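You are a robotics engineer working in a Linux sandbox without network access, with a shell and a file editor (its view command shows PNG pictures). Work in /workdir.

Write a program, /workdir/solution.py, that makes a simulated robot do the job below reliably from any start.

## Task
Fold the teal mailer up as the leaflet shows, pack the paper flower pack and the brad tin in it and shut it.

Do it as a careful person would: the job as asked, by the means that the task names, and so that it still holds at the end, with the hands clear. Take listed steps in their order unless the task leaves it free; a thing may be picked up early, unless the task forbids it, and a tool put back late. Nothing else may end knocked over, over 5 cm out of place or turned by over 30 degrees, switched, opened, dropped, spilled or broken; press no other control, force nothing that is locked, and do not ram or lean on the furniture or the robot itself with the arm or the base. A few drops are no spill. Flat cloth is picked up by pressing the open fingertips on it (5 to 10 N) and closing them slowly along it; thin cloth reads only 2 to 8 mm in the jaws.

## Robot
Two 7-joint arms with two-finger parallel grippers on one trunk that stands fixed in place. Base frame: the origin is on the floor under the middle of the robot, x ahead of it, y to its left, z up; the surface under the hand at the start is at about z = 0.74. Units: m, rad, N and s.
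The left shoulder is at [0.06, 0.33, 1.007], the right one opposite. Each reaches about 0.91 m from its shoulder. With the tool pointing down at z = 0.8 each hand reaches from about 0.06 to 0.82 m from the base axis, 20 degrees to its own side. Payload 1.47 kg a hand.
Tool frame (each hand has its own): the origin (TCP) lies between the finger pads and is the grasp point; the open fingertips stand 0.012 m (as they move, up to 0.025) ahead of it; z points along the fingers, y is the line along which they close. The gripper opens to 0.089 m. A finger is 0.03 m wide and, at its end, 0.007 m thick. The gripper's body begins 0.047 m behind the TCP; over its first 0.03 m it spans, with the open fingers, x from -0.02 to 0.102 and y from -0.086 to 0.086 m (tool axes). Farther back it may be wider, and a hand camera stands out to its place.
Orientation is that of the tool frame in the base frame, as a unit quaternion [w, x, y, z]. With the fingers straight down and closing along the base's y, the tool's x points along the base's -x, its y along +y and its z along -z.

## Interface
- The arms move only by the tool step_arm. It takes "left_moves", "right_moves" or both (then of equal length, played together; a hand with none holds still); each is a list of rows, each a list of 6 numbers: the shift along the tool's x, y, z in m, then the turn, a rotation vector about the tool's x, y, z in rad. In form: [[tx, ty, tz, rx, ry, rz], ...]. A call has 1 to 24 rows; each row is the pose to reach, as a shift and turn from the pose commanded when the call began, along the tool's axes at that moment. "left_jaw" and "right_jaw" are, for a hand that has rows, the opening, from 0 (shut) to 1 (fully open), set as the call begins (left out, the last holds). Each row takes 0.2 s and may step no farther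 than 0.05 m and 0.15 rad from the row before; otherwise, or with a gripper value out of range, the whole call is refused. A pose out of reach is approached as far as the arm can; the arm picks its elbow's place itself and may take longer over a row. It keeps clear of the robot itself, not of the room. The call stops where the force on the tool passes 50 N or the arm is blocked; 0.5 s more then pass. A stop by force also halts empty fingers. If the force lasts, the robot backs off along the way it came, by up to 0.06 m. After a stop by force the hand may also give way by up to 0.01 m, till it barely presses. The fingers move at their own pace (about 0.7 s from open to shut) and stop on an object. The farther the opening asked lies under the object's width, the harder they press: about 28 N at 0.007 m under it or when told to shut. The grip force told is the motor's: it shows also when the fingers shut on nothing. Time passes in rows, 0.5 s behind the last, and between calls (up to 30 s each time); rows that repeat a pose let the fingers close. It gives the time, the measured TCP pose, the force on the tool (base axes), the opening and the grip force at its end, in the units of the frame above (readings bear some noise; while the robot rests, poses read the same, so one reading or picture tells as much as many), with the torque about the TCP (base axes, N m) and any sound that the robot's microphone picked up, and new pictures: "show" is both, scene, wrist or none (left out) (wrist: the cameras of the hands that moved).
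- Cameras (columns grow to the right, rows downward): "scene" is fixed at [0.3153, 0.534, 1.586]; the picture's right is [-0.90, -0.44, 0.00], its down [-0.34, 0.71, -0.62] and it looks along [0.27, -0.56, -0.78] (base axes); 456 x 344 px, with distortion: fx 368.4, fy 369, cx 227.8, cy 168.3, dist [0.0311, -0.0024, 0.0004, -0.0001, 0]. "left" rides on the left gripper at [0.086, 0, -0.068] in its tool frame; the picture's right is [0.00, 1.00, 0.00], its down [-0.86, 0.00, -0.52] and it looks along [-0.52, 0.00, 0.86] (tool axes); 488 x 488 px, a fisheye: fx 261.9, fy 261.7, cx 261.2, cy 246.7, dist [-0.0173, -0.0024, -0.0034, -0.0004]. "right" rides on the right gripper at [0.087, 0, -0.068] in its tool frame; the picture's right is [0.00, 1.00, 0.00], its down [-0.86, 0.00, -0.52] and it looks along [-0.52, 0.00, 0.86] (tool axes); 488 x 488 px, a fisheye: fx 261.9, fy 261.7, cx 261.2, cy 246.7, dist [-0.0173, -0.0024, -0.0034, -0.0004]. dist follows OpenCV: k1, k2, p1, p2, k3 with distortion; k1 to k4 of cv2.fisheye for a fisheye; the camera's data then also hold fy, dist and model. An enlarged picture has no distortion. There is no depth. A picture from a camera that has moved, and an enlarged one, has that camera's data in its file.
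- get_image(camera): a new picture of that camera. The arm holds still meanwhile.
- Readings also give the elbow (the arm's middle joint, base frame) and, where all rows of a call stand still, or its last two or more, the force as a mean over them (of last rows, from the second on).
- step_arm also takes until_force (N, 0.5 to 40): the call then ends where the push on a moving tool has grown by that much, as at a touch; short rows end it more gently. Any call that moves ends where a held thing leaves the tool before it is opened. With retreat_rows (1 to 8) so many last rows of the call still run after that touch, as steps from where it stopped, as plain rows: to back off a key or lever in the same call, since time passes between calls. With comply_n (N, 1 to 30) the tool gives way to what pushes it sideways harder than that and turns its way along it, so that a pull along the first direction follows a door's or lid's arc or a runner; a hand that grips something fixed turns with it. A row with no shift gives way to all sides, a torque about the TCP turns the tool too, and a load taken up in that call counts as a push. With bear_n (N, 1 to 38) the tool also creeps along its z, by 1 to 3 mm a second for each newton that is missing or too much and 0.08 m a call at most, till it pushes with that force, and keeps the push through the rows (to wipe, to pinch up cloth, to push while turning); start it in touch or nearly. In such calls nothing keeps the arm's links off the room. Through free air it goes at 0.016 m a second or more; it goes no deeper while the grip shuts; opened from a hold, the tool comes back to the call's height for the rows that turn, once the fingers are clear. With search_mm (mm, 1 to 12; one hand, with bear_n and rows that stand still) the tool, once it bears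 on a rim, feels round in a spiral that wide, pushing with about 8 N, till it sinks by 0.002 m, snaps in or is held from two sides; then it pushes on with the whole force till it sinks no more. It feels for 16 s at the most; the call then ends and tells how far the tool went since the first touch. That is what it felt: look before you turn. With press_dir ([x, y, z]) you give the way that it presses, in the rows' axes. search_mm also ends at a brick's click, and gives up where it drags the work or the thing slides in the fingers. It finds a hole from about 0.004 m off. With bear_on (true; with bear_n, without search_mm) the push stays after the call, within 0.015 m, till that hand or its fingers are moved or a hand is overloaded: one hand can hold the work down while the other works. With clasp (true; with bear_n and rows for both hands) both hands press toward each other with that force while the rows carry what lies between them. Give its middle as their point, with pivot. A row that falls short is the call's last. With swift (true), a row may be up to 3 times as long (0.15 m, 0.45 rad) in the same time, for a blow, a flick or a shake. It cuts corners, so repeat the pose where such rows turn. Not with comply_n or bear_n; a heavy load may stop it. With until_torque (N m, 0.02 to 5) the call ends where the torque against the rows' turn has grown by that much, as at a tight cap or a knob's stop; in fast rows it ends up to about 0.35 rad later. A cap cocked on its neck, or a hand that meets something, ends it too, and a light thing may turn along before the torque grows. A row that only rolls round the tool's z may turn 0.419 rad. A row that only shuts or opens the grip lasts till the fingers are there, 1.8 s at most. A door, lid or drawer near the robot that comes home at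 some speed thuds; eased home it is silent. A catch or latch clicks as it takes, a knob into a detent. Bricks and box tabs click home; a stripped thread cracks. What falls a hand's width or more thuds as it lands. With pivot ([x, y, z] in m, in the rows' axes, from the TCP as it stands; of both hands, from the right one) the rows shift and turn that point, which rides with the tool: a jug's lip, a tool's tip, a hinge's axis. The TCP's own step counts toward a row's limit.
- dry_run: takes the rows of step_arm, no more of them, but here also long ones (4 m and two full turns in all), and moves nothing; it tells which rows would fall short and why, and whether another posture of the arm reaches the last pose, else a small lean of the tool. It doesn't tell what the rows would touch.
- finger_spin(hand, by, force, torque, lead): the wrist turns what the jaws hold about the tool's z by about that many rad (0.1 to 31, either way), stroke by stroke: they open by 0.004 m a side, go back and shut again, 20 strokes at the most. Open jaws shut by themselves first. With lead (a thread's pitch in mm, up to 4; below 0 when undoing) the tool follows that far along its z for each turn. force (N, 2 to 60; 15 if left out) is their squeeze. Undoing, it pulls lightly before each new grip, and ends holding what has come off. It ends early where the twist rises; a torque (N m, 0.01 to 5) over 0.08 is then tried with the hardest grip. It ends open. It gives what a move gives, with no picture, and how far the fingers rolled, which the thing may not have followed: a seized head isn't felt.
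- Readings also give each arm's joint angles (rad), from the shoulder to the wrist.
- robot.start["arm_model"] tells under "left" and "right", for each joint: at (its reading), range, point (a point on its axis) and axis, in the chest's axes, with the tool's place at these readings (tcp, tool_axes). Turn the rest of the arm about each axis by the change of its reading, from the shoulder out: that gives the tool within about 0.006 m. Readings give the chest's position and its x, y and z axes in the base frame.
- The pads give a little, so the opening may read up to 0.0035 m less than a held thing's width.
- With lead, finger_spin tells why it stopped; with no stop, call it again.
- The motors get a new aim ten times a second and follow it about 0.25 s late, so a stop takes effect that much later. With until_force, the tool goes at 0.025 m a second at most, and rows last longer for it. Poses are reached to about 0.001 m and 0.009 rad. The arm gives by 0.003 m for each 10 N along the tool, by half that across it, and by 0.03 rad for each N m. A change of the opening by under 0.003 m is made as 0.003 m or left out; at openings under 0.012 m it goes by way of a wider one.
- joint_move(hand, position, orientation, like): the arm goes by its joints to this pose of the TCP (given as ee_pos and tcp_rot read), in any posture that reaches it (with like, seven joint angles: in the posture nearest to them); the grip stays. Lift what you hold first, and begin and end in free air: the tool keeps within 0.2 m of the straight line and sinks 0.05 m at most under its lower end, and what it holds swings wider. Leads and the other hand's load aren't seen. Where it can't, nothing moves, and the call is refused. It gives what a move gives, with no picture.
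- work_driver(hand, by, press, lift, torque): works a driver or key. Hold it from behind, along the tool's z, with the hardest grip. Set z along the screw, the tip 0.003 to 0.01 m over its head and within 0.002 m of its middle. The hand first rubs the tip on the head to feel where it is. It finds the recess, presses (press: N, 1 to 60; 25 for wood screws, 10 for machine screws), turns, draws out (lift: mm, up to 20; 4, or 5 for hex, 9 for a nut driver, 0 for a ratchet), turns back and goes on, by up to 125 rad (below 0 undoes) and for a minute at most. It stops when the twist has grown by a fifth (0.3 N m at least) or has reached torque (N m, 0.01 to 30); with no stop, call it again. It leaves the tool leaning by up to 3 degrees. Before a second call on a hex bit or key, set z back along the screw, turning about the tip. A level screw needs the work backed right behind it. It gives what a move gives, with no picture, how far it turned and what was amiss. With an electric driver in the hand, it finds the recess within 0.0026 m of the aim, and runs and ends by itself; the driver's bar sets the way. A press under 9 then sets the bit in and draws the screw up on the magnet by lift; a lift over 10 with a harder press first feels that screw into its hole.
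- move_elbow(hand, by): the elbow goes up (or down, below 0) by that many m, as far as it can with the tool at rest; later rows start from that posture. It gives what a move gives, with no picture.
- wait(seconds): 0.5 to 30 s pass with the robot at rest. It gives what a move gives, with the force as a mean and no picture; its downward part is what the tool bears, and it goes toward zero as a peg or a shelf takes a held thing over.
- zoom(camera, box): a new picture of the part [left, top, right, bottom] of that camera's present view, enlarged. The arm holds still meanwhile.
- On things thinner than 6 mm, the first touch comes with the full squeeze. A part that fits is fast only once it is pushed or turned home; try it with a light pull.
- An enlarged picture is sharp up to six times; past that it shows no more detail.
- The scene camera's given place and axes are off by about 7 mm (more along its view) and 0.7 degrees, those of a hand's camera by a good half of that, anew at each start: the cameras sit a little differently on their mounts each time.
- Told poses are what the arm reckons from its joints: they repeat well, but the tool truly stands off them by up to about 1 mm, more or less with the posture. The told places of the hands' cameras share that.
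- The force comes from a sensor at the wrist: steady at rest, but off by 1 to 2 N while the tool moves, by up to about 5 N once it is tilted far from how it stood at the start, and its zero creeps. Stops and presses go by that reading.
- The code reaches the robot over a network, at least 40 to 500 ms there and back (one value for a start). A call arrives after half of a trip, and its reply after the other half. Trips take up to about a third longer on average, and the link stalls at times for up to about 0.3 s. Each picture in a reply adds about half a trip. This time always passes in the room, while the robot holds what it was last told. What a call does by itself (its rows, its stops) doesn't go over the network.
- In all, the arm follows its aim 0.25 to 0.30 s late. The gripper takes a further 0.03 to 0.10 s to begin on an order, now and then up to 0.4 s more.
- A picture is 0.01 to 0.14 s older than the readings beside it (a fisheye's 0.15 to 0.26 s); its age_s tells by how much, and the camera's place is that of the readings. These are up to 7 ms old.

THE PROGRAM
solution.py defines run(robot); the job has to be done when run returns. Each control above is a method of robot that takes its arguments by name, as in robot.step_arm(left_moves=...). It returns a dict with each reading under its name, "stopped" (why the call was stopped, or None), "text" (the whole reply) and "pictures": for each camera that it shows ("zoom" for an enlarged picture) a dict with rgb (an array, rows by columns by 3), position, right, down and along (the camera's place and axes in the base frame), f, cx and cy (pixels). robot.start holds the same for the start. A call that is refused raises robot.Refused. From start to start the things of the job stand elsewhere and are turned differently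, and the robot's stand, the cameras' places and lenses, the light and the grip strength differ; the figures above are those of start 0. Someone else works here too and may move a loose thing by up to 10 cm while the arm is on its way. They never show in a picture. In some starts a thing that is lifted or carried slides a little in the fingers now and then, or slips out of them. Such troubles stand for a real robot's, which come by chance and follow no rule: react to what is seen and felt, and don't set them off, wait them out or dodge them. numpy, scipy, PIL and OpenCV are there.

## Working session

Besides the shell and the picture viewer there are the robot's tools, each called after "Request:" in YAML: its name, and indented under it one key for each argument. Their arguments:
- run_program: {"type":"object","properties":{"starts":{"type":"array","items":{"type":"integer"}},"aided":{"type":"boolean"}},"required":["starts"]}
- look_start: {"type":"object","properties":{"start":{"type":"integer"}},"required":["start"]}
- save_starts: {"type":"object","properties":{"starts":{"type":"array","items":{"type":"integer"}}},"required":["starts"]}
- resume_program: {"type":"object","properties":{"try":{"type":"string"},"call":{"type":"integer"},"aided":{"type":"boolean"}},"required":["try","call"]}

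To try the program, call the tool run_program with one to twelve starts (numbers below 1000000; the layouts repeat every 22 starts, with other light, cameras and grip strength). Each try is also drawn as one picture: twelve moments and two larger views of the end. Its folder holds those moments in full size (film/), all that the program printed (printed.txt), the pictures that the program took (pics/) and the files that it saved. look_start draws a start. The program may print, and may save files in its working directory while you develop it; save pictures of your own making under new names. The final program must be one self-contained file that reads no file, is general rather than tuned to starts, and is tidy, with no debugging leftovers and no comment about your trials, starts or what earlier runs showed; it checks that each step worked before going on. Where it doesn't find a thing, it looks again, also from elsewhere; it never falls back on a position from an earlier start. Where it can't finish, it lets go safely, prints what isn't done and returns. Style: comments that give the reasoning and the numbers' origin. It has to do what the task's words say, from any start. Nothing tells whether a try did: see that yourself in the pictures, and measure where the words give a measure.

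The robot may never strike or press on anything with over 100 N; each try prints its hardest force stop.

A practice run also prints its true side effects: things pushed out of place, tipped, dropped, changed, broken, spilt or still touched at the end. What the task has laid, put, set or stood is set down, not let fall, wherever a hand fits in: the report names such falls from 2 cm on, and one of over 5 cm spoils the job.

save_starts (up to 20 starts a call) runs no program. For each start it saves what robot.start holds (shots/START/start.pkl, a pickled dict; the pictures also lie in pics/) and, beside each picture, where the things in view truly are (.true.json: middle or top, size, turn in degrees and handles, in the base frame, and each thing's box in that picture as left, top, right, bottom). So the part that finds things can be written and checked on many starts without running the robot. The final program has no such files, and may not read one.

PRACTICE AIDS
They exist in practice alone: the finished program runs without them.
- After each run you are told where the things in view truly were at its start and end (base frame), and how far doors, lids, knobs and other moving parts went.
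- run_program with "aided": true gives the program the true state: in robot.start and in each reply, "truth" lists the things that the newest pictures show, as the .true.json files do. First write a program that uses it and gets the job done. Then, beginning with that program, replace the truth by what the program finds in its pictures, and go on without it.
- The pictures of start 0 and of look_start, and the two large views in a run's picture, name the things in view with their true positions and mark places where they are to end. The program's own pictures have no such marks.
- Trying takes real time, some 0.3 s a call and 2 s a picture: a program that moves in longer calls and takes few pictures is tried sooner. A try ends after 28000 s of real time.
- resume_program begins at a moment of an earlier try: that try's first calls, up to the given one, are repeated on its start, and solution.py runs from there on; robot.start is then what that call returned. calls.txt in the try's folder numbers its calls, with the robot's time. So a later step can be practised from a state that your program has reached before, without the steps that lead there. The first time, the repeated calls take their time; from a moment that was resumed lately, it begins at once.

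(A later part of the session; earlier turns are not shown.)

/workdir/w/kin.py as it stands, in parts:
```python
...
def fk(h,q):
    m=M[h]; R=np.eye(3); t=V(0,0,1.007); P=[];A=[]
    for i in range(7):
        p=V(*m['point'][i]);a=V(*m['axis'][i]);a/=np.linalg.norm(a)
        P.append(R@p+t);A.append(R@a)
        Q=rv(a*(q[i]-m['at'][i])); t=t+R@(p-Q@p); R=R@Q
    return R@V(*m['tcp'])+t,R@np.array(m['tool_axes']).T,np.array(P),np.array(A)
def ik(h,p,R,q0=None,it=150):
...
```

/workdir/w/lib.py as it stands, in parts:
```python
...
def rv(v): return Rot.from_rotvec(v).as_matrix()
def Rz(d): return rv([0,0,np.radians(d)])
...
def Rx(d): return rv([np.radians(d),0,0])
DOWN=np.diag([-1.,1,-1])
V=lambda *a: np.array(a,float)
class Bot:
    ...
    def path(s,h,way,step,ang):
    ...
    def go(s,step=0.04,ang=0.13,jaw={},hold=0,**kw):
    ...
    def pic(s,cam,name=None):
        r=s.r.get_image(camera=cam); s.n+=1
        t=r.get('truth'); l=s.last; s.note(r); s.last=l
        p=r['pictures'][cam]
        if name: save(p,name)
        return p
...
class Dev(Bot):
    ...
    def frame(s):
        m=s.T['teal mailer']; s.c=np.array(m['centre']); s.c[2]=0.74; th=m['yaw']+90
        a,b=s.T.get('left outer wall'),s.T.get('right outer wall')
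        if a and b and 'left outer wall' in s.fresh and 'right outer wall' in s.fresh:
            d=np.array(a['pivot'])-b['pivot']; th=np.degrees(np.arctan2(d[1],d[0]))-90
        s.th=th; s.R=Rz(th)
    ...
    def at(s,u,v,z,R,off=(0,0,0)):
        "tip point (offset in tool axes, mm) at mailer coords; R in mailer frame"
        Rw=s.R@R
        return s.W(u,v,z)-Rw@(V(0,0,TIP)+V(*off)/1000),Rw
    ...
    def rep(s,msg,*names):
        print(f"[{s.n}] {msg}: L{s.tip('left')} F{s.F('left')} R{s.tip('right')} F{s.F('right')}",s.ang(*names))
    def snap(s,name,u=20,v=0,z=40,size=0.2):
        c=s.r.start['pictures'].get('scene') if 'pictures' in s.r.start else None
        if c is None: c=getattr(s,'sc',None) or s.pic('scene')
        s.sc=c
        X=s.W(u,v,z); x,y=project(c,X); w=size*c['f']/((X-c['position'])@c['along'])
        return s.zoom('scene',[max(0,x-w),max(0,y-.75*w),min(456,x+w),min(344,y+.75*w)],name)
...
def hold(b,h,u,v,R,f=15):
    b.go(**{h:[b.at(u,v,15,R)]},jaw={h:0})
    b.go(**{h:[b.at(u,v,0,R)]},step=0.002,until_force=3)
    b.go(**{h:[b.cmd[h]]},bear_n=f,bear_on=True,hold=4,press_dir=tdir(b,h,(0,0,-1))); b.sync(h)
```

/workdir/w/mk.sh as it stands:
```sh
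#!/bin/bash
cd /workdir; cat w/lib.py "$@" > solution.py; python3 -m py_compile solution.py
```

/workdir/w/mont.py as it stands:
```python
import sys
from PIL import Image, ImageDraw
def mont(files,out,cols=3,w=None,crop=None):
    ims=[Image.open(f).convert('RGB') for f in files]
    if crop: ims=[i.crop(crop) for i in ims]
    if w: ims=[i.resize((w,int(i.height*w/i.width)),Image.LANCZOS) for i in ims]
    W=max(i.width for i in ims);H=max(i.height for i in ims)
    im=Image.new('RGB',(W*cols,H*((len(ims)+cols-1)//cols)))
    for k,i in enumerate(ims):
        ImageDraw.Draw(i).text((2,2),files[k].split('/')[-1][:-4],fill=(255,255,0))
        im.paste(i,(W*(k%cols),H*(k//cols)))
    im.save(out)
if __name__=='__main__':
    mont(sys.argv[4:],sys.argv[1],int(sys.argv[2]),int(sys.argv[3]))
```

```bash
cd /workdir; ls runs/003_start7 runs/004_start13 runs/005_start13 pics | head -120; cat runs/012_start13/solution.py | sed -n '/^def run/,$p'; cat runs/012_start13/printed.txt | cut -c1-220 | head -60
```

```text
pics:

runs/003_start7:
calls.txt
film
film.png
pics
printed.txt
solution.py
z0.png
z1.png
z10.png
z2.png
z3.png
z4.png
z5.png
z6.png
z7.png
z8.png
z9.png

runs/004_start13:
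calls.txt
film
film.png
g0.pkl
g0.png
g1.pkl
g1.png
g2.pkl
g2.png
pics
printed.txt
s.pkl
s.png
solution.py
top.pkl
top.png
z0.pkl
z0.png
z1.pkl
z1.png
z2.pkl
z2.png
z3.pkl
z3.png
z4.pkl
z4.png
z5.pkl
z5.png
z6.pkl
z6.png
z7.pkl
z7.png
z8.pkl
z8.png
z9.pkl
z9.png

runs/005_start13:
calls.txt
film
film.png
p40.pkl
p40.png
p50.pkl
p50.png
p60.pkl
p60.png
p70.pkl
p70.png
p90.pkl
p90.png
pics
printed.txt
q40.pkl
q40.png
q50.pkl
q50.png
q60.pkl
q60.png
q70.pkl
q70.png
q90.pkl
q90.png
s0.pkl
s0.png
s12.pkl
s12.png
s15.pkl
s15.png
solution.py
w.pkl
w.png
def run(robot):
    b=Dev(robot)
    b.go(left=[b.at(75,185,40,DOWN)],right=[b.at(75,-185,40,DOWN)],jaw={'left':0,'right':0},hold=2)
    z={}
    for h,v in (('left',185),('right',-185)):
        b.go(**{h:[b.at(75,v,5,DOWN)]}); b.go(**{h:[b.at(75,v,-3,DOWN)]},step=0.001,until_force=2); z[h]=b.tip(h)[2]+.3
    print(z)
    for u in range(65,-30,-10):
        b.go(left=[b.at(u,185,z['left'],DOWN)],right=[b.at(u,-185,z['right'],DOWN)],step=0.004); b.rep(u,'front wall','right front ear','left inner wall')
    if b.T['teal mailer']['centre'][0]>.465: return
    b.frame()
    b.go(left=[b.at(80,185,50,DOWN)],right=[b.at(80,-185,50,DOWN)])
    RL=Rx(-25)@DOWN;RR=Ry(-40)@DOWN
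    b.go(left=[b.at(0,45,40,RL)],right=[b.at(-60,-185,80,DOWN)]); hold(b,'left',-10,45,RL,10); b.rep('hold'); b.frame()
    v=-45
    b.go(right=[b.at(-150,v,60,RR),b.at(-150,v,-25,RR)]);b.go(right=[b.at(-107,v,-25,RR)],until_force=5); b.rep('under')
    t=b.tip('right')+V(0,0,10)
    for dz in (0,3,6,9,12,16,20,25,30):
        b.go(right=[b.at(t[0],v,t[2]+dz,RR)],step=0.002,hold=3); b.rep(f'up {dz}','front wall')
    b.go(right=[b.at(t[0],v,t[2],RR)],step=0.004,hold=3); b.rep(f'down','front wall')
    RR=Ry(-30)@DOWN
    b.go(right=[b.at(t[0],v,t[2]+30,Ry(-40)@DOWN),b.at(-100,v,25,RR)],step=0.004,hold=3); b.rep(f'up','front wall')
    for u in (-85,-70,-55,-40,-25):
        b.go(right=[b.at(u,v,35,RR)],step=0.004,hold=3); b.rep(f'push {u}','front wall')
        b.go(right=[b.at(u-6,v,35,RR)],step=0.004,hold=3); b.rep(f'back6 {u}','front wall')
        b.go(right=[b.at(-125,v,35,RR)],step=0.02); b.rep(f'free {u}','front wall')
    b.note(robot.wait(seconds=20)); b.rep('later','front wall')
   stopped: stopped in row 8 (left hand): the force on the tool changed by as much as was asked; the commanded pose now lies on the row's line, as far along as the tool got
   stopped: stopped in row 8 (right hand): the force on the tool changed by as much as was asked; the commanded pose now lies on the row's line, as far along as the tool got
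{'left': np.float64(-0.30000000000004495), 'right': np.float64(-0.9995503682483589)}
[6] 65: L[ 65.2 184.7  -0.3] F[0.4 0.1 0.1] R[  64.6 -184.8   -1.1] F[ 0.   0.2 -0.1] FW=0? RFE=-0 LIW=0 | M [0. 0. 1.] -0 t0
[7] 55: L[ 54.2 184.3  -0.6] F[ 0.1  0.1 -0.1] R[  54.5 -184.6   -1.1] F[ 0.4 -0.1 -0.2] FW=0? RFE=0 LIW=0 | M [-10.    0.1   2. ] -0 t0
[8] 45: L[ 45.5 184.7  -0.1] F[0.2 0.1 0. ] R[  44.6 -184.4   -1. ] F[ 0.3 -0.1  0.1] FW=0? RFE=0 LIW=0 | M [-20.1   0.2   1. ] -0 t0
[9] 35: L[ 34.9 184.8  -0.3] F[ 0.3 -0.  -0.2] R[  34.9 -184.7   -1.1] F[0.2 0.1 0. ] FW=0? RFE=0 LIW=0 | M [-30.1   0.2   1. ] -0 t0
[10] 25: L[ 25.2 185.    0.1] F[0.5 0.  0.1] R[  24.5 -184.1   -0.6] F[-0.1  0.1  0. ] FW=0? RFE=0 LIW=0 | M [-40.2   0.3   2. ] -0 t0
[11] 15: L[ 15.1 185.3  -0.2] F[ 0.2  0.1 -0.1] R[  15.  -184.6   -1.2] F[ 0.1 -0.   0.4] FW=0? RFE=0 LIW=0 | M [-49.3   0.3   2. ] -0 t0
[12] 5: L[  4.4 184.8  -0.4] F[ 0.5 -0.1 -0.1] R[   4.4 -184.9   -1. ] F[ 0.2 -0.  -0.1] FW=0? RFE=0 LIW=0 | M [-60.4  -0.5   2. ] -0 t0
[13] -5: L[ -5.4 184.8  -0.4] F[0.2 0.1 0. ] R[  -5.8 -184.6   -1.1] F[-0.1  0.1  0.2] FW=0? RFE=0 LIW=0 | M [-70.5  -0.4   2. ] -0 t0
[14] -15: L[-14.5 185.1  -0.1] F[ 0.4  0.2 -0.1] R[ -15.  -184.6   -0.7] F[ 0.3  0.1 -0.1] FW=0? RFE=0 LIW=0 | M [-79.5  -0.5   2. ] -0 t0
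[15] -25: L[-25.1 185.1  -0.3] F[0.6 0.2 0. ] R[ -25.9 -184.9   -0.9] F[ 0.2 -0.  -0.1] FW=0? RFE=0 LIW=0 | M [-90.6  -0.3   2. ] -0 t0
   stopped: stopped in row 8 (left hand): the force on the tool changed by as much as was asked; the commanded pose now lies on the row's line, as far along as the tool got
[20] hold: L[-10.3  44.9   3.4] F[-1.8  3.4 10.2] R[ -60.3 -184.7   80.4] F[ 0.2 -0.   0.2]  | M [0. 0. 1.] -0 t0
   off right 20.4 ["right hand out of reach, approached as far as the arm can: row 9 (row 9: the arm would meet the robot's body; short by 0.02 m and 0.0 rad)", "right joints allow a turn about the tool's z of: [3.316, -
   stopped: stopped in row 2 (right hand): the force on the tool changed by as much as was asked; the commanded pose now lies on the row's line, as far along as the tool got
[22] under: L[-8.2 44.1  3.4] F[0.9 1.5 8.6] R[-120.1  -45.7   -4.8] F[-0.  -0.4  0. ]  | M [ 3.  -0.3  1. ] 1 t0
[23] up 0: L[-8.3 44.1  3.2] F[ 0.9  1.8 10.3] R[-120.6  -45.1    5.2] F[ 0.3 -0.3 -0.1] FW=0 | M [ 3.  -0.3  1. ] 1 t0
[24] up 3: L[-8.3 44.   3.2] F[ 0.9  1.8 10.3] R[-120.8  -45.     7.6] F[ 0.1 -0.4 -0.3] FW=0 | M [ 3.  -0.3  1. ] 1 t0
[25] up 6: L[-8.3 44.   3.2] F[ 0.8  1.8 10.3] R[-120.   -44.9   10.8] F[-0.1  0.1 -0.2] FW=0 | M [ 3.  -0.3  1. ] 1 t0
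[26] up 9: L[-8.3 44.   3.2] F[ 0.8  1.8 10.3] R[-120.5  -44.7   13.6] F[ 0.2 -0.1 -0.7] FW=0 | M [ 3.  -0.3  1. ] 1 t0
[27] up 12: L[-8.3 44.   3.2] F[ 0.8  1.8 10.3] R[-120.5  -44.8   17.4] F[ 0.2 -0.3 -0.5] FW=0 | M [ 3.  -0.3  1. ] 1 t0
[28] up 16: L[-8.3 44.   3.2] F[ 0.8  1.7 10.3] R[-120.7  -45.5   21.3] F[ 0.1 -0.  -0.2] FW=0 | M [ 3.  -0.3  1. ] 1 t0
[29] up 20: L[-8.3 43.9  3.2] F[ 0.8  1.5 10.1] R[-120.7  -45.4   24.9] F[-0.  -0.3 -0.2] FW=0 | M [ 3.  -0.3  1. ] 1 t0
[30] up 25: L[-8.3 43.9  3.2] F[ 0.9  1.6 10.3] R[-120.9  -45.5   29.9] F[-0.  -0.2 -0.4] FW=0 | M [ 3.  -0.3  1. ] 1 t0
[31] up 30: L[-8.3 43.9  3.2] F[ 0.9  1.6 10.2] R[-119.9  -45.3   35.1] F[-0.  -0.2 -0.3] FW=0 | M [ 3.  -0.3  1. ] 1 t0
[32] down: L[-8.3 43.9  3.2] F[ 0.8  1.6 10.2] R[-120.5  -44.9    5.2] F[ 0.1 -0.5 -0.4] FW=0 | M [ 3.  -0.3  1. ] 1 t0
[33] up: L[-8.4 43.8  3.2] F[ 0.9  1.6 10. ] R[-99.8 -44.6  25.4] F[ 0.1 -0.3 -0.2] FW=0 | M [ 3.  -0.3  1. ] 1 t0
[34] push -85: L[-8.5 43.8  3.2] F[ 0.8  1.4 10.2] R[-85.1 -44.7  35. ] F[ 0.1 -0.2 -0.2] FW=0 | M [ 3.  -0.3  1. ] 1 t0
[35] back6 -85: L[-8.5 43.8  3.2] F[ 0.9  1.4 10.1] R[-91.1 -44.7  34.8] F[ 0.1 -0.2 -0.3] FW=0 | M [ 3.  -0.3  1. ] 1 t0
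[36] free -85: L[-8.5 43.8  3.2] F[1.1 1.3 9.9] R[-125.4  -45.1   35.2] F[ 0.1 -0.1 -0.2] FW=0 | M [ 3.  -0.3  1. ] 1 t0
[37] push -70: L[-8.5 43.7  3.2] F[0.8 1.3 9.9] R[-70.2 -44.9  35.1] F[ 0.1 -0.1 -0.3] FW=0 | M [ 3.  -0.3  1. ] 1 t0
[38] back6 -70: L[-8.5 43.7  3.2] F[ 0.7  1.3 10.2] R[-76.2 -44.6  35.7] F[ 0.1 -0.3 -0.4] FW=0 | M [ 3.  -0.3  1. ] 1 t0
[39] free -70: L[-8.5 43.7  3.2] F[ 0.9  1.  10. ] R[-125.8  -45.    35.2] F[ 0.2 -0.3 -0.3] FW=0 | M [ 3.  -0.3  1. ] 1 t0
[40] push -55: L[-8.5 43.7  3.2] F[ 0.7  1.2 10. ] R[-55.5 -45.7  35.2] F[-0.1  0.  -0.2] FW=0 | M [ 3.  -0.3  1. ] 1 t0
[41] back6 -55: L[-8.5 43.7  3.2] F[ 0.7  1.2 10.1] R[-61.  -45.   35.1] F[ 0.3 -0.3 -0.2] FW=0 | M [ 3.  -0.3  1. ] 1 t0
[42] free -55: L[-8.5 43.6  3.2] F[1.2 1.  9.7] R[-126.   -45.5   34.6] F[-0.1  0.2  0. ] FW=0 | M [ 3.  -0.3  1. ] 1 t0
[44] push -40: L[-8.6 43.6  3.2] F[0.6 1.1 9.9] R[-40.7 -45.2  34.8] F[-0.1  0.  -0.2] FW=0 | M [ 3.  -0.3  1. ] 1 t0
[45] back6 -40: L[-8.6 43.6  3.2] F[ 0.7  1.  10.1] R[-45.9 -44.8  34.8] F[ 0.3 -0.  -0.1] FW=0 | M [ 3.  -0.3  1. ] 1 t0
[46] free -40: L[-8.6 43.6  3.2] F[1.2 1.2 9.8] R[-125.9  -45.4   34.8] F[ 0.1 -0.1  0.2] FW=0 | M [ 3.  -0.3  1. ] 1 t0
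[48] push -25: L[-8.6 43.6  3.2] F[ 0.7  1.  10. ] R[-25.  -45.2  35. ] F[ 0.2 -0.1 -0.5] FW=0 | M [ 3.  -0.3  1. ] 1 t0
[49] back6 -25: L[-8.6 43.6  3.2] F[ 0.7  0.9 10. ] R[-31.2 -45.5  34.8] F[ 0.4 -0.  -0.5] FW=0 | M [ 3.  -0.3  1. ] 1 t0
[50] free -25: L[-8.6 43.6  3.2] F[1.  0.7 9.8] R[-125.3  -44.8   34.7] F[ 0.3 -0.1 -0.5] FW=0 | M [ 3.  -0.3  1. ] 1 t0
[50] later: L[-8.7 43.5  3.2] F[0.7 0.9 9.8] R[-124.9  -45.1   34.9] F[ 0.4  0.2 -0.2] FW=0 | M [ 3.  -0.3  1. ] 1 t0
```

```bash
cd /workdir; python w/mont.py w/a.png 4 380 runs/003_start7/z{1,2,3,4,5,6,7,8}.png; python w/mont.py w/b.png 3 480 runs/004_start13/{top,g0,g1,g2}.png runs/015_start13/a.png runs/003_start7/z0.png
```

```text
(no output)
```

View /workdir/w/a.png

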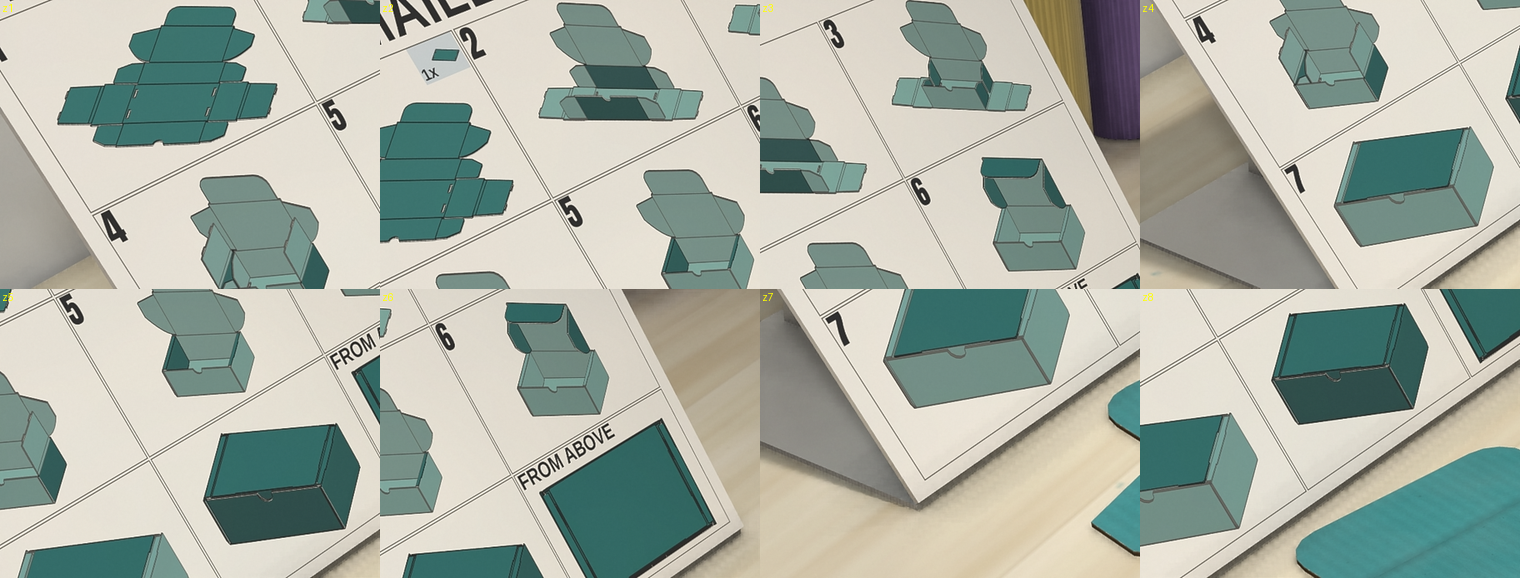

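View /workdir/w/b.png

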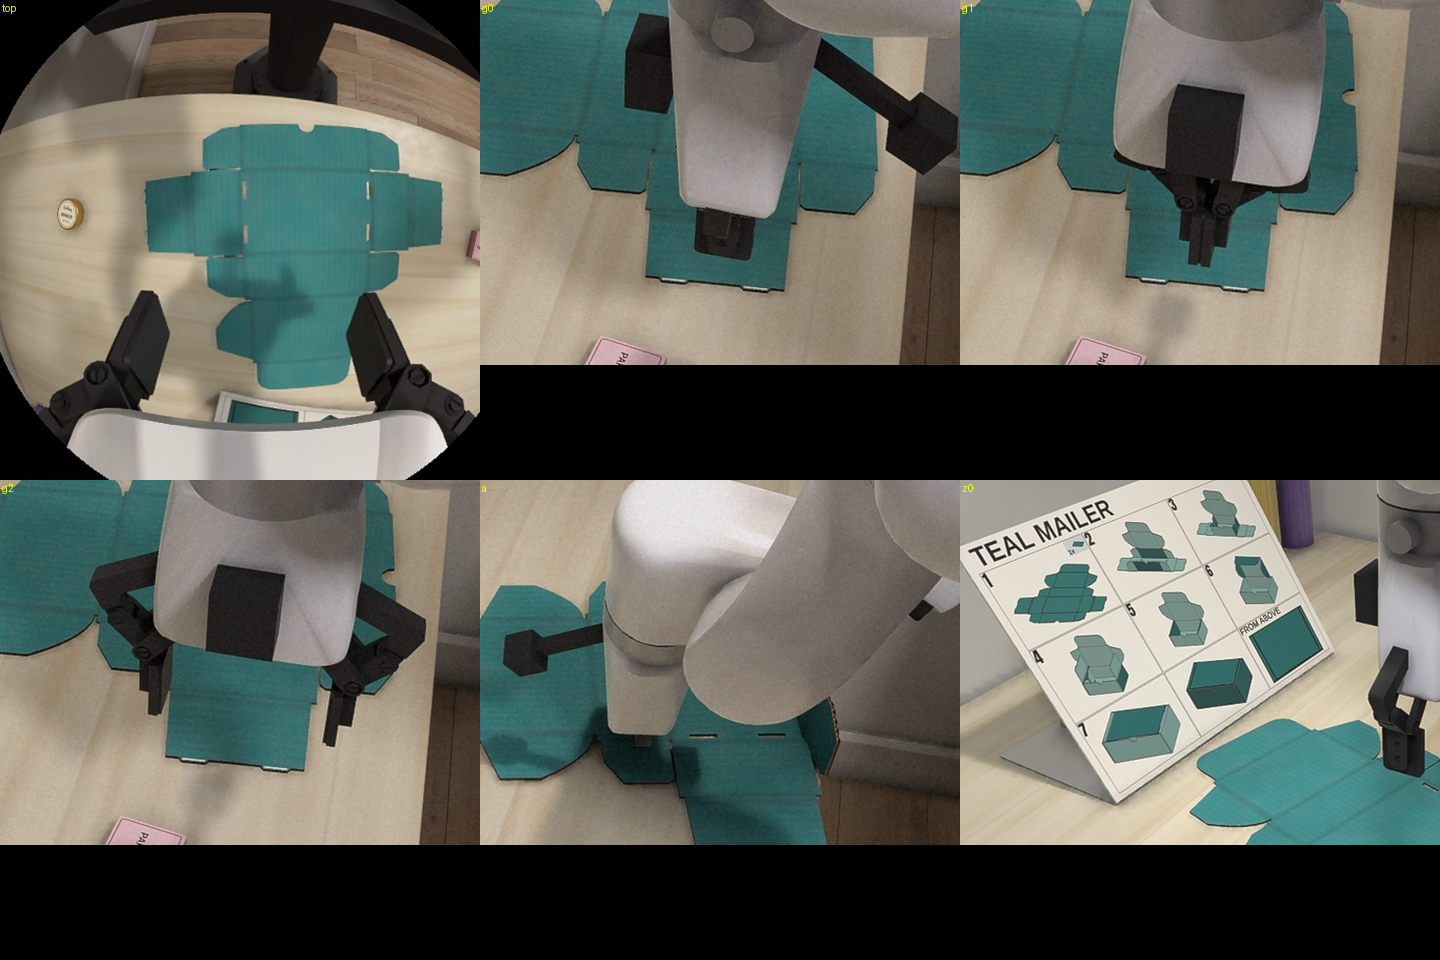

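```bash
cd /workdir
cat >> w/lib.py <<'E'
sn=lambda a:np.sin(np.radians(a)); cs=lambda a:np.cos(np.radians(a))
SG={'left':1,'right':-1}; OT={'left':'right','right':'left'}
def ori(d,c):
    z=-V(*d)/np.linalg.norm(d); x=V(*c)-z*(V(*c)@z); x/=np.linalg.norm(x)
    return np.c_[x,np.cross(z,x),z]
def fw(b,h,f,a=0,r=35,v=65,psi=60,back=0,du=0,dz=0):
    "pinch pose on the front wall; floor raised by a about the back hinge"
    s=SG[h]; e=V(-cs(a+f),0,sn(a+f)); y=V(0,s,0); d=cs(psi)*e+sn(psi)*y
    p=V(53.5-107*cs(a)+du,s*v,1.4+107*sn(a)+dz)+r*e+back*d
    return b.at(*p,ori(d,sn(psi)*e-cs(psi)*y))
def dry(b,h,way):
    p0,R0=b.cmd[h]
    rows=[[float(x) for x in np.r_[R0.T@(p-p0),Rot.from_matrix(R0.T@R).as_rotvec()]] for p,R in way]
    return b.r.dry_run(**{h+'_moves':rows})['text']
def J(b,h): return np.round(b.last[h+'_joint angles'],2).tolist()
E
cat > w/e4.py <<'E'
def run(robot):
    b=Dev(robot); b.pic('scene'); b.frame(); print(b.c,b.th)
    b.go(left=[b.at(80,185,120,DOWN)],right=[b.at(80,-185,120,DOWN)],jaw={'right':.7})
    b.go(right=[fw(b,'right',60,du=-50,dz=80)]); print(J(b,'right'))
    b.go(right=[fw(b,'right',20,du=-50,dz=50)]); print(J(b,'right'))
    c0=b.c.copy()
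    for ex in (.33,.36):
      for y in (0,-.15):
        for f in (0,20,35):
            b.c=V(ex+.05,y,.74); t=dry(b,'right',[fw(b,'right',f,du=-35)]); print(ex,y,f,t[:130].replace('\n',' '))
    b.c=c0
    b.go(right=[fw(b,'right',20,du=-50)],until_force=8)
    b.go(right=[fw(b,'right',20)],until_force=5); b.rep('in','front wall'); b.snap('a',-40,-50)
    b.go(right=[b.cmd['right']],jaw={'right':0},hold=5); b.rep('shut','front wall'); print(b.last['right_finger_gap'],J(b,'right'))
    RL=Rx(-20)@Rz(179)@DOWN
    b.go(left=[b.at(160,120,120,Rz(90)@DOWN),b.at(245,40,60,RL)]); hold(b,'left',245,40,RL,12); b.rep('hold')
    for a0,a1 in ((0,30),(30,60),(60,100),(100,125),(125,138)):
        r=b.go(right=[fw(b,'right',20-10*a/140,a) for a in np.linspace(a0,a1,9)[1:]],step=.01); b.snap(f'b{a1}',80,0,50); b.rep(a1,'front wall','back wall','lid'); print(J(b,'right'))
        if r['stopped']: return
    b.go(right=[fw(b,'right',20-10*a/140,a) for a in np.linspace(138,70,12)[1:]],step=.02); b.rep(70,'front wall','back wall','lid')
E
sh w/mk.sh w/e4.py
```

```text
(no output)
```

Request:
resume_program:
  try: "012_start13"
  call: 15
  aided: true

```text
start 13: the program ran to its end; ended at 70 s after 37 calls; force stops 0; side effects: mailer front is still touched; mailer right front ear is still touched; mailer flap is still touched; picture: runs/016_start13/film.png
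truly, at the start (base frame, m): teal mailer middle [0.536, -0.007, 0.741], turned -84.0 degrees; paper flower pack middle [0.558, 0.322, 0.749], turned 82.0 degrees; teal mailer inside top [0.54, -0.007, 0.743], turned -84.0 degrees; brad tin middle [0.56, -0.358, 0.749], turned 81.0 degrees; teal mailer left inner wall middle [0.516, 0.178, 0.741], turned to 0.0 degrees (shut 90.0, open 0.0); teal mailer left wall top middle [0.519, 0.145, 0.741], turned to 0.0 degrees (shut 90.0, open 0.0); teal mailer right inner wall middle [0.556, -0.192, 0.741], turned to 0.0 degrees (shut 90.0, open 0.0); teal mailer right wall top middle [0.552, -0.159, 0.741], turned to 0.0 degrees (shut 90.0, open 0.0); teal mailer left outer wall middle [0.523, 0.111, 0.741], turned to -0.0 degrees (shut 90.0, open 0.0); teal mailer right front ear middle [0.465, -0.124, 0.741], turned to -0.0 degrees (shut 90.0, open 0.0); teal mailer left front ear middle [0.442, 0.092, 0.741], turned to -0.0 degrees (shut 90.0, open 0.0); teal mailer right outer wall middle [0.549, -0.125, 0.741], turned to -0.0 degrees (shut 90.0, open 0.0); teal mailer left back ear middle [0.606, 0.11, 0.741], turned to 0.0 degrees (shut 90.0, open 0.0); teal mailer right back ear middle [0.63, -0.106, 0.741], turned to 0.0 degrees (shut 90.0, open 0.0); teal mailer front wall middle [0.453, -0.016, 0.741], turned to 0.0 degrees (shut 90.0, open 0.0); teal mailer left lid wing middle [0.691, 0.11, 0.741], turned to 0.0 degrees (shut 90.0, open 0.0)
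truly, at the end (base frame, m): teal mailer middle [0.46, -0.013, 0.778], turned -84.0 degrees; paper flower pack middle [0.558, 0.322, 0.749], turned 82.0 degrees; teal mailer inside top [0.464, -0.013, 0.777], turned -84.0 degrees; brad tin middle [0.56, -0.358, 0.749], turned 81.0 degrees; teal mailer right front ear middle [0.409, -0.127, 0.831], turned to -0.2 degrees (shut 90.0, open 0.0); teal mailer tuck flap middle [0.695, 0.011, 0.741], turned to 2.6 degrees (shut 90.0, open 0.0); teal mailer lid middle [0.616, 0.003, 0.744], turned to -0.2 degrees (shut 90.0, open 0.0); teal mailer front wall middle [0.397, -0.019, 0.832], turned to 19.1 degrees (shut 90.0, open 0.0); teal mailer left lid wing middle [0.607, 0.102, 0.744], turned to 0.3 degrees (shut 90.0, open 0.0); teal mailer right outer wall middle [0.472, -0.131, 0.779], turned to 0.3 degrees (shut 90.0, open 0.0); teal mailer right wall top middle [0.475, -0.165, 0.779], turned to -0.0 degrees (shut 90.0, open 0.0); teal mailer right inner wall middle [0.479, -0.198, 0.779], turned to 0.0 degrees (shut 90.0, open 0.0); teal mailer back wall middle [0.535, -0.005, 0.748], turned to 31.2 degrees (shut 90.0, open 0.0); teal mailer right lid wing middle [0.627, -0.096, 0.744], turned to 0.2 degrees (shut 90.0, open 0.0); teal mailer left back ear middle [0.522, 0.102, 0.748], turned to 0.1 degrees (shut 90.0, open 0.0); teal mailer right back ear middle [0.544, -0.113, 0.748], turned to 0.4 degrees (shut 90.0, open 0.0)
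truly, parts that move: teal mailer left inner wall turns from 90 (shut) to 0 (open) degrees: 0 at the start, 0 to 0 on the way, 0 at the end; teal mailer left wall top turns from 90 (shut) to 0 (open) degrees: 0 at the start, 0 to 0 on the way, -0 at the end; teal mailer right inner wall turns from 90 (shut) to 0 (open) degrees: 0 at the start, 0 to 0 on the way, 0 at the end; teal mailer right wall top turns from 90 (shut) to 0 (open) degrees: 0 at the start, 0 to 0 on the way, -0 at the end; teal mailer left outer wall turns from 90 (shut) to 0 (open) degrees: -0 at the start, -0.1 to -0 on the way, -0.1 at the end; teal mailer right front ear turns from 90 (shut) to 0 (open) degrees: -0 at the start, -0.2 to 0.8 on the way, -0.2 at the end; teal mailer left front ear turns from 90 (shut) to 0 (open) degrees: -0 at the start, -0 to -0 on the way, 0 at the end; teal mailer right outer wall turns from 90 (shut) to 0 (open) degrees: -0 at the start, -0 to 0.4 on the way, 0.3 at the end
near the robot's body); the commanded pose is now the measured one
[6] in: L[ 80.  184.5 120.1] F[0.3 0.1 0. ] R[-87.5 -66.2  13.2] F[ 0.1 -0.4 -0.4] FW=-0 | M [0. 0. 2.] -0 t0
[9] shut: L[ 79.9 184.6 120.1] F[ 0.3  0.1 -0.2] R[-87.4 -65.8  13.8] F[ 0.1 -0.1  1.9] FW=19 | M [3.2 1.7 2. ] -0 t0
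0.0032 [1.61, -1.78, -2.49, 2.41, -2.54, -0.21, -1.18]
   stopped: stopped in row 8 (left hand): the force on the tool changed by as much as was asked; the commanded pose now lies on the row's line, as far along as the tool got
[14] hold: L[245.2  39.    3. ] F[-2.8  1.9 10.9] R[-87.1 -65.5  14.3] F[ 1.7 -0.3  0.9] FW=18 | M [4.2 1.6 2. ] -0 t0
[16] 30: L[246.3  38.6   3. ] F[-1.2  1.4 10.9] R[-66.  -65.9  82.6] F[-5.6 -3.4  1.3] FW=24 BW=13 L=10 | M [10.3  1.9 33. ] -0 t23
[1.84, -1.24, -2.21, 2.58, -2.01, -0.23, -0.77]
   off right 4.7 ["right joints allow a turn about the tool's z of: [2.793, -4.189]", 'stops so far: 1']
[18] 60: L[247.6  38.9   2.9] F[-0.2  1.5 11.9] R[-11.9 -65.8 131.3] F[-3.  -3.6  2.4] FW=20 BW=52 L=4 | M [29.4  1.8 49. ] -0 t55
[2.48, -0.7, -2.48, 2.13, -2.14, -0.81, 0.36]
   off right 5.8 ["right joints allow a turn about the tool's z of: [1.571, -4.887]", 'stops so far: 1']
[20] 100: L[247.6  38.8   2.9] F[ 0.9  1.  10.9] R[ 84.6 -65.2 144.6] F[-0.2 -2.   2.3] FW=16 BW=96 L=0 | M [64.7  3.  55. ] -0 t96
[2.98, -1.2, -2.62, 0.93, -2.56, -1.39, 1.6]
   off right 56.5 ['right hand out of reach, approached as far as the arm can: row 2 (row 2: joint 1 at its end (1 is at the shoulder); short by 0.004 m and 0.017 rad)', "right joints allow a turn about the tool's z of: [1.222, -4.887]", 'stops so far: 1']
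[22] 125: L[247.5  38.8   2.9] F[-1.   2.3 12.4] R[ 96.  -64.7 141.3] F[-0.  -1.3  3.5] FW=15 BW=101 L=0 | M [68.8  3.6 54. ] -0 t101
[3.07, -1.42, -2.45, 0.51, -2.76, -1.56, 1.83]
   off right 89.9 ['right hand out of reach, approached as far as the arm can: row 1 (row 1: joint 1 at its end (1 is at the shoulder); short by 0.004 m and 0.017 rad)', "right joints allow a turn about the tool's z of: [1.222, -4.887]", 'stops so far: 1']
[24] 138: L[247.5  38.8   2.9] F[-0.3  1.6 11.8] R[ 96.3 -64.7 141.3] F[ 0.  -1.4  3.6] FW=15 BW=101 L=0 | M [68.8  3.6 54. ] -0 t101
[3.07, -1.43, -2.44, 0.49, -2.77, -1.56, 1.84]
   off right 84.6 ["right joints allow a turn about the tool's z of: [3.665, -3.665]", 'stops so far: 1']
[25] 70: L[246.9  38.1   2.8] F[-0.6  1.3 11.9] R[-54.2 -64.8  99.3] F[ 3.9  1.7 -1.5] FW=19 BW=31 L=-0 | M [14.3  2.5 38. ] -0 t34
```

```bash
cd /workdir; head -20 runs/016_start13/printed.txt | cut -c1-330; python w/mont.py w/a.png 3 480 runs/016_start13/{a,b30,b60,b100,b125}.png; ls runs/016_start13/film; python -c "
import pickle;M=pickle.load(open('shots/0/start.pkl','rb'))['arm_model']
for h in M: print(h,M[h]['range'],M[h]['axis'][:2],M[h]['point'][:2])"
```

```text
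[ 0.4 -0.   0.7] 6.196413429104339
[1.43, -1.12, -1.61, 3.07, 0.18, 0.05, -2.35]
   off right 13.2 ["right hand out of reach, approached as far as the arm can: row 5 (row 5: the arm would meet the robot's body; short by 0.003 m and 0.035 rad)", "right joints allow a turn about the tool's z of: [0.0, -2.793]"]
[1.41, -1.56, -2.54, 2.82, -2.03, -0.03, -1.61]
0.33 0 0 right hand would fall short: row 1 (row 1: the arm would meet the robot's body; short by 0.049 m and 0.192 rad; no clear posture r
0.33 0 20 right hand would fall short: row 1 (row 1: the arm would meet the robot's body; short by 0.011 m and 0.0 rad; no clear posture rea
0.33 0 35 every row is in reach
0.33 -0.15 0 right hand would fall short: row 1 (row 1: the arm would meet the robot's body; short by 0.069 m and 0.157 rad; no clear posture r
0.33 -0.15 20 every row is in reach
0.33 -0.15 35 every row is in reach
0.36 0 0 right hand would fall short: row 1 (row 1: the arm would meet the robot's body; short by 0.023 m and 0.105 rad; no clear posture r
0.36 0 20 every row is in reach
0.36 0 35 every row is in reach
0.36 -0.15 0 right hand would fall short: row 1 (row 1: the arm would meet the robot's body; short by 0.022 m and 0.052 rad; another posture of
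0.36 -0.15 20 every row is in reach
0.36 -0.15 35 every row is in reach
   stopped: stopped in row 2 (right hand): the arm was blocked (arm near the robot's body); the commanded pose is now the measured one
[6] in: L[ 80.  184.5 120.1] F[0.3 0.1 0. ] R[-87.5 -66.2  13.2] F[ 0.1 -0.4 -0.4] FW=-0 | M [0. 0. 2.] -0 t0
[9] shut: L[ 79.9 184.6 120.1] F[ 0.3  0.1 -0.2] R[-87.4 -65.8  13.8] F[ 0.1 -0.1  1.9] FW=19 | M [3.2 1.7 2. ] -0 t0
0.0032 [1.61, -1.78, -2.49, 2.41, -2.54, -0.21, -1.18]
00_0s.png
01_6s.png
02_11s.png
03_21s.png
04_22s.png
05_30s.png
06_36s.png
07_40s.png
08_48s.png
09_59s.png
10_65s.png
11_70s.png
left [[-3.05433, 3.05433], [-2.02458, 2.05949], [-3.05433, 3.05433], [-0.05236, 3.15905], [-3.05433, 3.05433], [-1.65806, 3.10669], [-3.05433, 3.05433]] [[0.0, 0.0, -1.0], [0.6095, 0.7928, 0.0]] [[0.06, 0.33, 0.0], [0.06, 0.33, 0.0]]
right [[-3.05433, 3.05433], [-2.02458, 2.05949], [-3.05433, 3.05433], [-0.05236, 3.15905], [-3.05433, 3.05433], [-1.65806, 3.10669], [-3.05433, 3.05433]] [[0.0, 0.0, 1.0], [-0.9906, 0.1364, 0.0]] [[0.06, -0.33, 0.0], [0.06, -0.33, 0.0]]
```

View /workdir/runs/016_start13/film.png

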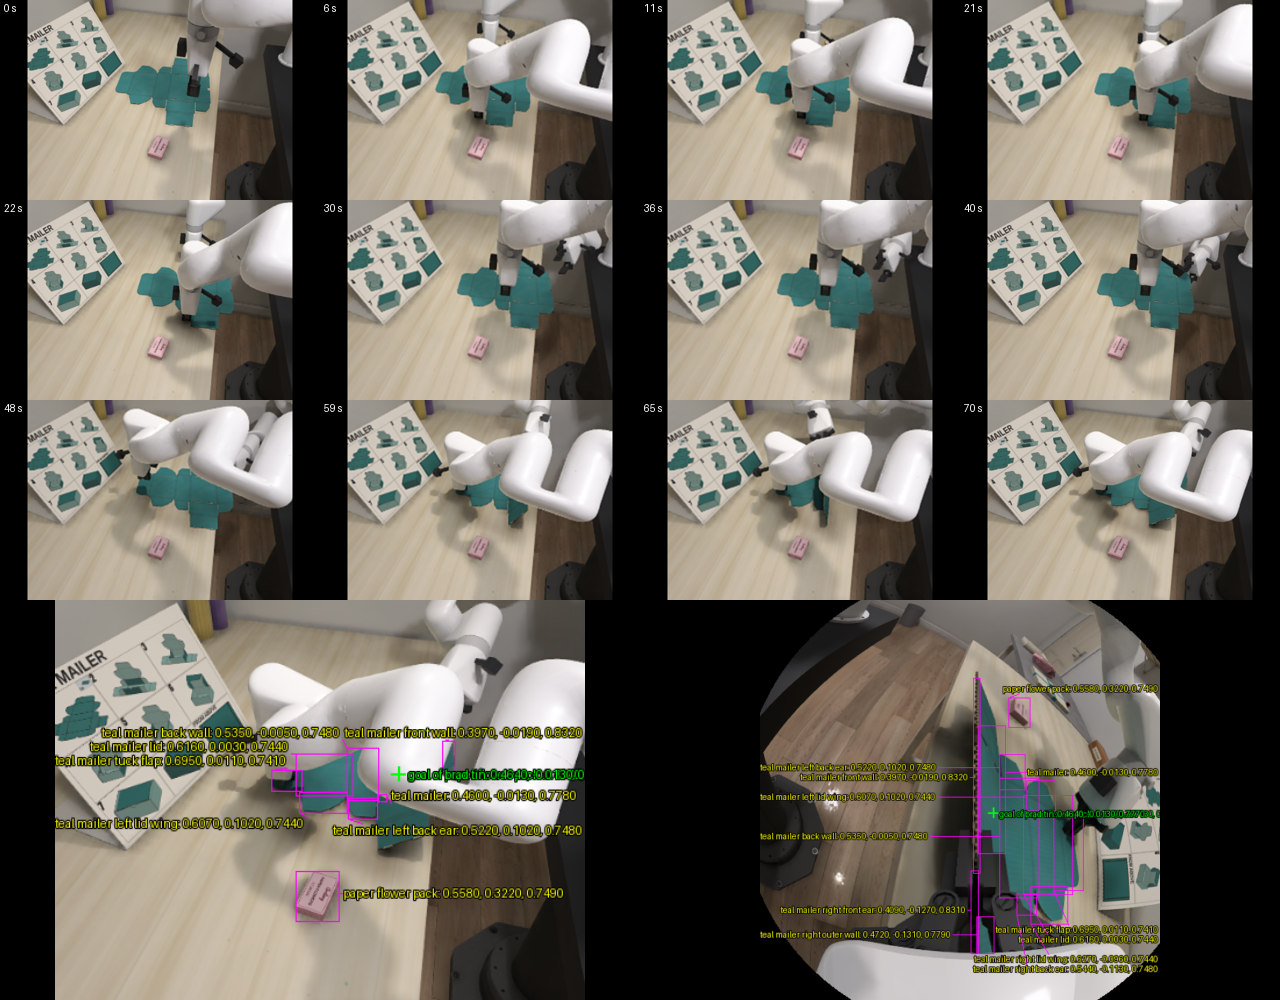

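```bash
cd /workdir; cat > w/k2.py <<'E'
from kin import *
np.set_printoptions(precision=2)
class F:
    def __init__(s,x,y=0,th=0): s.c=V(x,y,.74); s.R=Rz(th)
    W=Dev.W; at=Dev.at
def follow(h,q,way,step=.01,ang=.04):
    out=[]; p,R=fk(h,q)[:2]
    for p1,R1 in way:
        w=Rot.from_matrix(R.T@R1).as_rotvec(); n=int(max(1,np.linalg.norm(p1-p)/step,np.linalg.norm(w)/ang))
        for k in range(1,n+1): q,e=ik(h,p+(p1-p)*k/n,R@rv(w*k/n),q,30)
        p,R=p1,R1; out.append((q,e))
    return out
if __name__=='__main__':
    b=F(.446,-.016,6.2); q=V(1.61,-1.78,-2.49,2.41,-2.54,-0.21,-1.18)
    A=np.arange(0,101,10)
    for a,(q,e) in zip(A,follow('right',q,[fw(b,'right',20-10*a/140,a) for a in A])): print(a,q,round(e,4),fk('right',q)[2][3])
E
cd w; python k2.py
```

```text
0 [ 1.61 -1.78 -2.49  2.41 -2.54 -0.2  -1.18] 0.0 [ 0.1  -0.61  0.9 ]
10 [ 1.64 -1.65 -2.4   2.51 -2.4  -0.12 -1.06] 0.0 [ 0.12 -0.62  0.94]
20 [ 1.71 -1.5  -2.29  2.57 -2.21 -0.11 -0.92] 0.0 [ 0.14 -0.62  0.99]
30 [ 1.85 -1.25 -2.21  2.57 -2.   -0.23 -0.76] 0.0 [ 0.18 -0.59  1.07]
40 [ 2.09 -0.92 -2.26  2.48 -1.94 -0.49 -0.42] 0.0 [ 0.22 -0.53  1.16]
50 [ 2.31 -0.75 -2.37  2.31 -2.03 -0.67 -0.  ] 0.0 [ 0.24 -0.47  1.2 ]
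60 [ 2.51 -0.7  -2.49  2.11 -2.14 -0.81  0.37] 0.0 [ 0.26 -0.44  1.2 ]
70 [ 2.68 -0.74 -2.61  1.89 -2.23 -0.95  0.7 ] 0.0 [ 0.28 -0.41  1.19]
80 [ 2.83 -0.83 -2.71  1.64 -2.3  -1.09  0.98] 0.0 [ 0.3  -0.39  1.17]
90 [ 2.95 -0.96 -2.79  1.34 -2.35 -1.25  1.24] 0.0 [ 0.33 -0.36  1.13]
100 [ 3.05 -1.19 -2.82  0.92 -2.39 -1.45  1.53] 0.0017 [ 0.35 -0.34  1.07]
```

```bash
cd /workdir
cat >> w/lib.py <<'E'
def fk(m,q):
    R=np.eye(3); t=V(0,0,1.007); P=[];A=[]
    for i in range(7):
        p=V(*m['point'][i]);a=V(*m['axis'][i]);a/=np.linalg.norm(a)
        P.append(R@p+t);A.append(R@a)
        Q=rv(a*(q[i]-m['at'][i])); t=t+R@(p-Q@p); R=R@Q
    return R@V(*m['tcp'])+t,R@np.array(m['tool_axes']).T,np.array(P),np.array(A)
def ik(m,p,R,q,fix=(),it=80):
    q=np.array(q,float)
    for k in range(it):
        x,Rt,P,A=fk(m,q); e=np.r_[p-x,0.3*Rot.from_matrix(R@Rt.T).as_rotvec()]
        if np.linalg.norm(e)<2e-4: break
        J=np.vstack([np.cross(A,x-P).T,0.3*A.T]); J[:,list(fix)]=0
        dq=J.T@np.linalg.solve(J@J.T+1e-4*np.eye(6),e); q=q+dq*min(1,0.3/np.abs(dq).max())
    return q,np.linalg.norm(e)
def posture(m,pose,j3=0):
    "elbow-up joint angles for the pose"
    p,R=pose; rg=np.array(m['range']); w=p-R[:,2]*.25-fk(m,m['at'])[2][0]
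    az=np.arctan2(w[1],w[0])*m['axis'][0][2]; best=None
    for j5 in (0,-1.5,1.5):
        for j7 in (-2,0,2):
            q,e=ik(m,p,R,[az-j3,0,j3,1.6,j5,1.4,j7],fix=(2,)); q=(q+np.pi)%(2*np.pi)-np.pi
            c=e*1e3+10*np.maximum(0,np.maximum(rg[:,0]+.1-q,q-rg[:,1]+.1)).sum()+(q[5]<0)*3+abs(q[1])*.1+abs(q[0])*.1
            if best is None or c<best[0]: best=c,q
    return best[1]
E
cat > w/k2.py <<'E'
import sys; sys.path.insert(0,'/workdir/w')
from lib import *
M=pickle.load(open('/workdir/shots/0/start.pkl','rb'))['arm_model']
np.set_printoptions(precision=2)
class F:
    def __init__(s,x,y=0,th=0): s.c=V(x,y,.74); s.R=Rz(th)
    W=Dev.W; at=Dev.at
def follow(h,q,way,step=.015,ang=.06):
    out=[]; p,R=fk(M[h],q)[:2]
    for p1,R1 in way:
        w=Rot.from_matrix(R.T@R1).as_rotvec(); n=int(max(1,np.linalg.norm(p1-p)/step,np.linalg.norm(w)/ang))
        for k in range(1,n+1): q,e=ik(M[h],p+(p1-p)*k/n,R@rv(w*k/n),q,it=30); out.append(np.r_[q,e])
        p,R=p1,R1
    return np.array(out)
def check(name,h,way,j3=0):
    q=posture(M[h],way[0],j3); Q=follow(h,q,way)
    el=np.array([fk(M[h],x[:7])[2][3] for x in Q[::3]])
    print(f'{name:14s}',' '.join(f'{a:5.2f}:{b:5.2f}' for a,b in zip(Q.min(0)[:7],Q.max(0)[:7])),f'e{Q[:,7].max():.3f} dq{np.abs(np.diff(Q[:,:7],axis=0)).max():.2f} elbow',el.min(0))
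if __name__=='__main__':
  for ex in (.33,.43):
   for y in (-.1,0,.1):
    for j3 in (0,-.6):
        b=F(ex+.055,y); h='right'
        way=[fw(b,h,35,du=-40,dz=100),fw(b,h,35,du=-40),fw(b,h,35)]+[fw(b,h,35-10*a/140,a) for a in list(range(0,141,10))+list(range(130,-1,-10))]+[fw(b,h,f) for f in range(35,101,10)]
        check(f'T {ex} {y} {j3}',h,way,j3)
E
cd w; python k2.py
```

```text
T 0.33 -0.1 0  -0.78:-0.30 -4.18:-1.61 -0.41: 0.01 -2.67:-0.49  0.96: 1.69  1.64: 2.19 -3.12:-0.40 e0.000 dq0.19 elbow [-0.16 -0.43  0.71]
T 0.33 -0.1 -0.6 -0.91: 0.78  0.94: 3.35 -1.11:-0.34 -1.93: 3.09 -1.95:-1.01 -2.44:-1.69 -1.66: 2.36 e0.057 dq0.50 elbow [-0.02 -0.44  0.71]
T 0.33 0 0     -0.60: 0.49  0.44: 3.47 -0.70: 0.03 -2.01: 3.12 -2.13:-0.66 -2.07:-1.19 -1.64: 2.43 e0.055 dq0.49 elbow [-0.07 -0.4   0.71]
T 0.33 0 -0.6  -0.60: 1.28  0.94: 3.47 -1.12:-0.30 -2.01: 3.04 -2.13:-0.18 -2.31:-1.30 -0.83: 2.43 e0.055 dq0.49 elbow [-0.07 -0.4   0.71]
T 0.33 0.1 0    0.32: 1.00 -0.23: 1.13 -0.34: 0.00  1.22: 3.01  1.36: 2.99  0.76: 1.82  2.10: 5.23 e0.000 dq0.17 elbow [ 0.05 -0.34  1.11]
T 0.33 0.1 -0.6  0.51: 1.62 -0.27: 1.20 -0.95:-0.48  1.22: 3.00  1.54: 3.12  0.75: 2.00  2.02: 5.22 e0.000 dq0.17 elbow [ 0.08 -0.37  1.09]
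T 0.43 -0.1 0  -1.83:-0.13 -0.20: 1.65 -0.01: 1.45  0.39: 3.00 -1.11: 1.80  0.07: 1.98  2.05: 5.70 e0.031 dq0.46 elbow [ 0.02 -0.63  0.96]
T 0.43 -0.1 -0.6 -0.32: 1.61 -0.24: 2.53 -0.63: 2.28 -2.06: 3.00  0.04: 1.89  1.10: 2.41  2.10: 5.67 e0.034 dq0.60 elbow [ 0.01 -0.38  0.77]
T 0.43 0 0     -1.28: 0.31 -0.18: 1.62 -0.11: 1.41  0.59: 2.97 -0.87: 2.26 -0.65: 1.90  2.07: 5.67 e0.026 dq0.48 elbow [ 0.06 -0.58  0.98]
T 0.43 0 -0.6   0.12: 1.78 -0.21: 1.55 -1.57:-0.41  0.57: 2.96  1.37: 2.89  0.97: 2.25  2.21: 5.48 e0.025 dq0.36 elbow [ 0.05 -0.36  0.99]
T 0.43 0.1 0   -0.89: 0.69 -0.02: 1.66 -0.14: 1.36  0.39: 2.79 -0.66: 2.66 -1.11: 1.75  2.13: 5.73 e0.033 dq0.47 elbow [ 0.1  -0.51  0.96]
T 0.43 0.1 -0.6  0.25: 2.68 -0.03: 2.41 -1.88:-0.46  0.40: 2.79  1.51: 3.67  0.93: 2.45  2.30: 5.79 e0.029 dq0.91 elbow [-0.13 -0.3   0.78]
```

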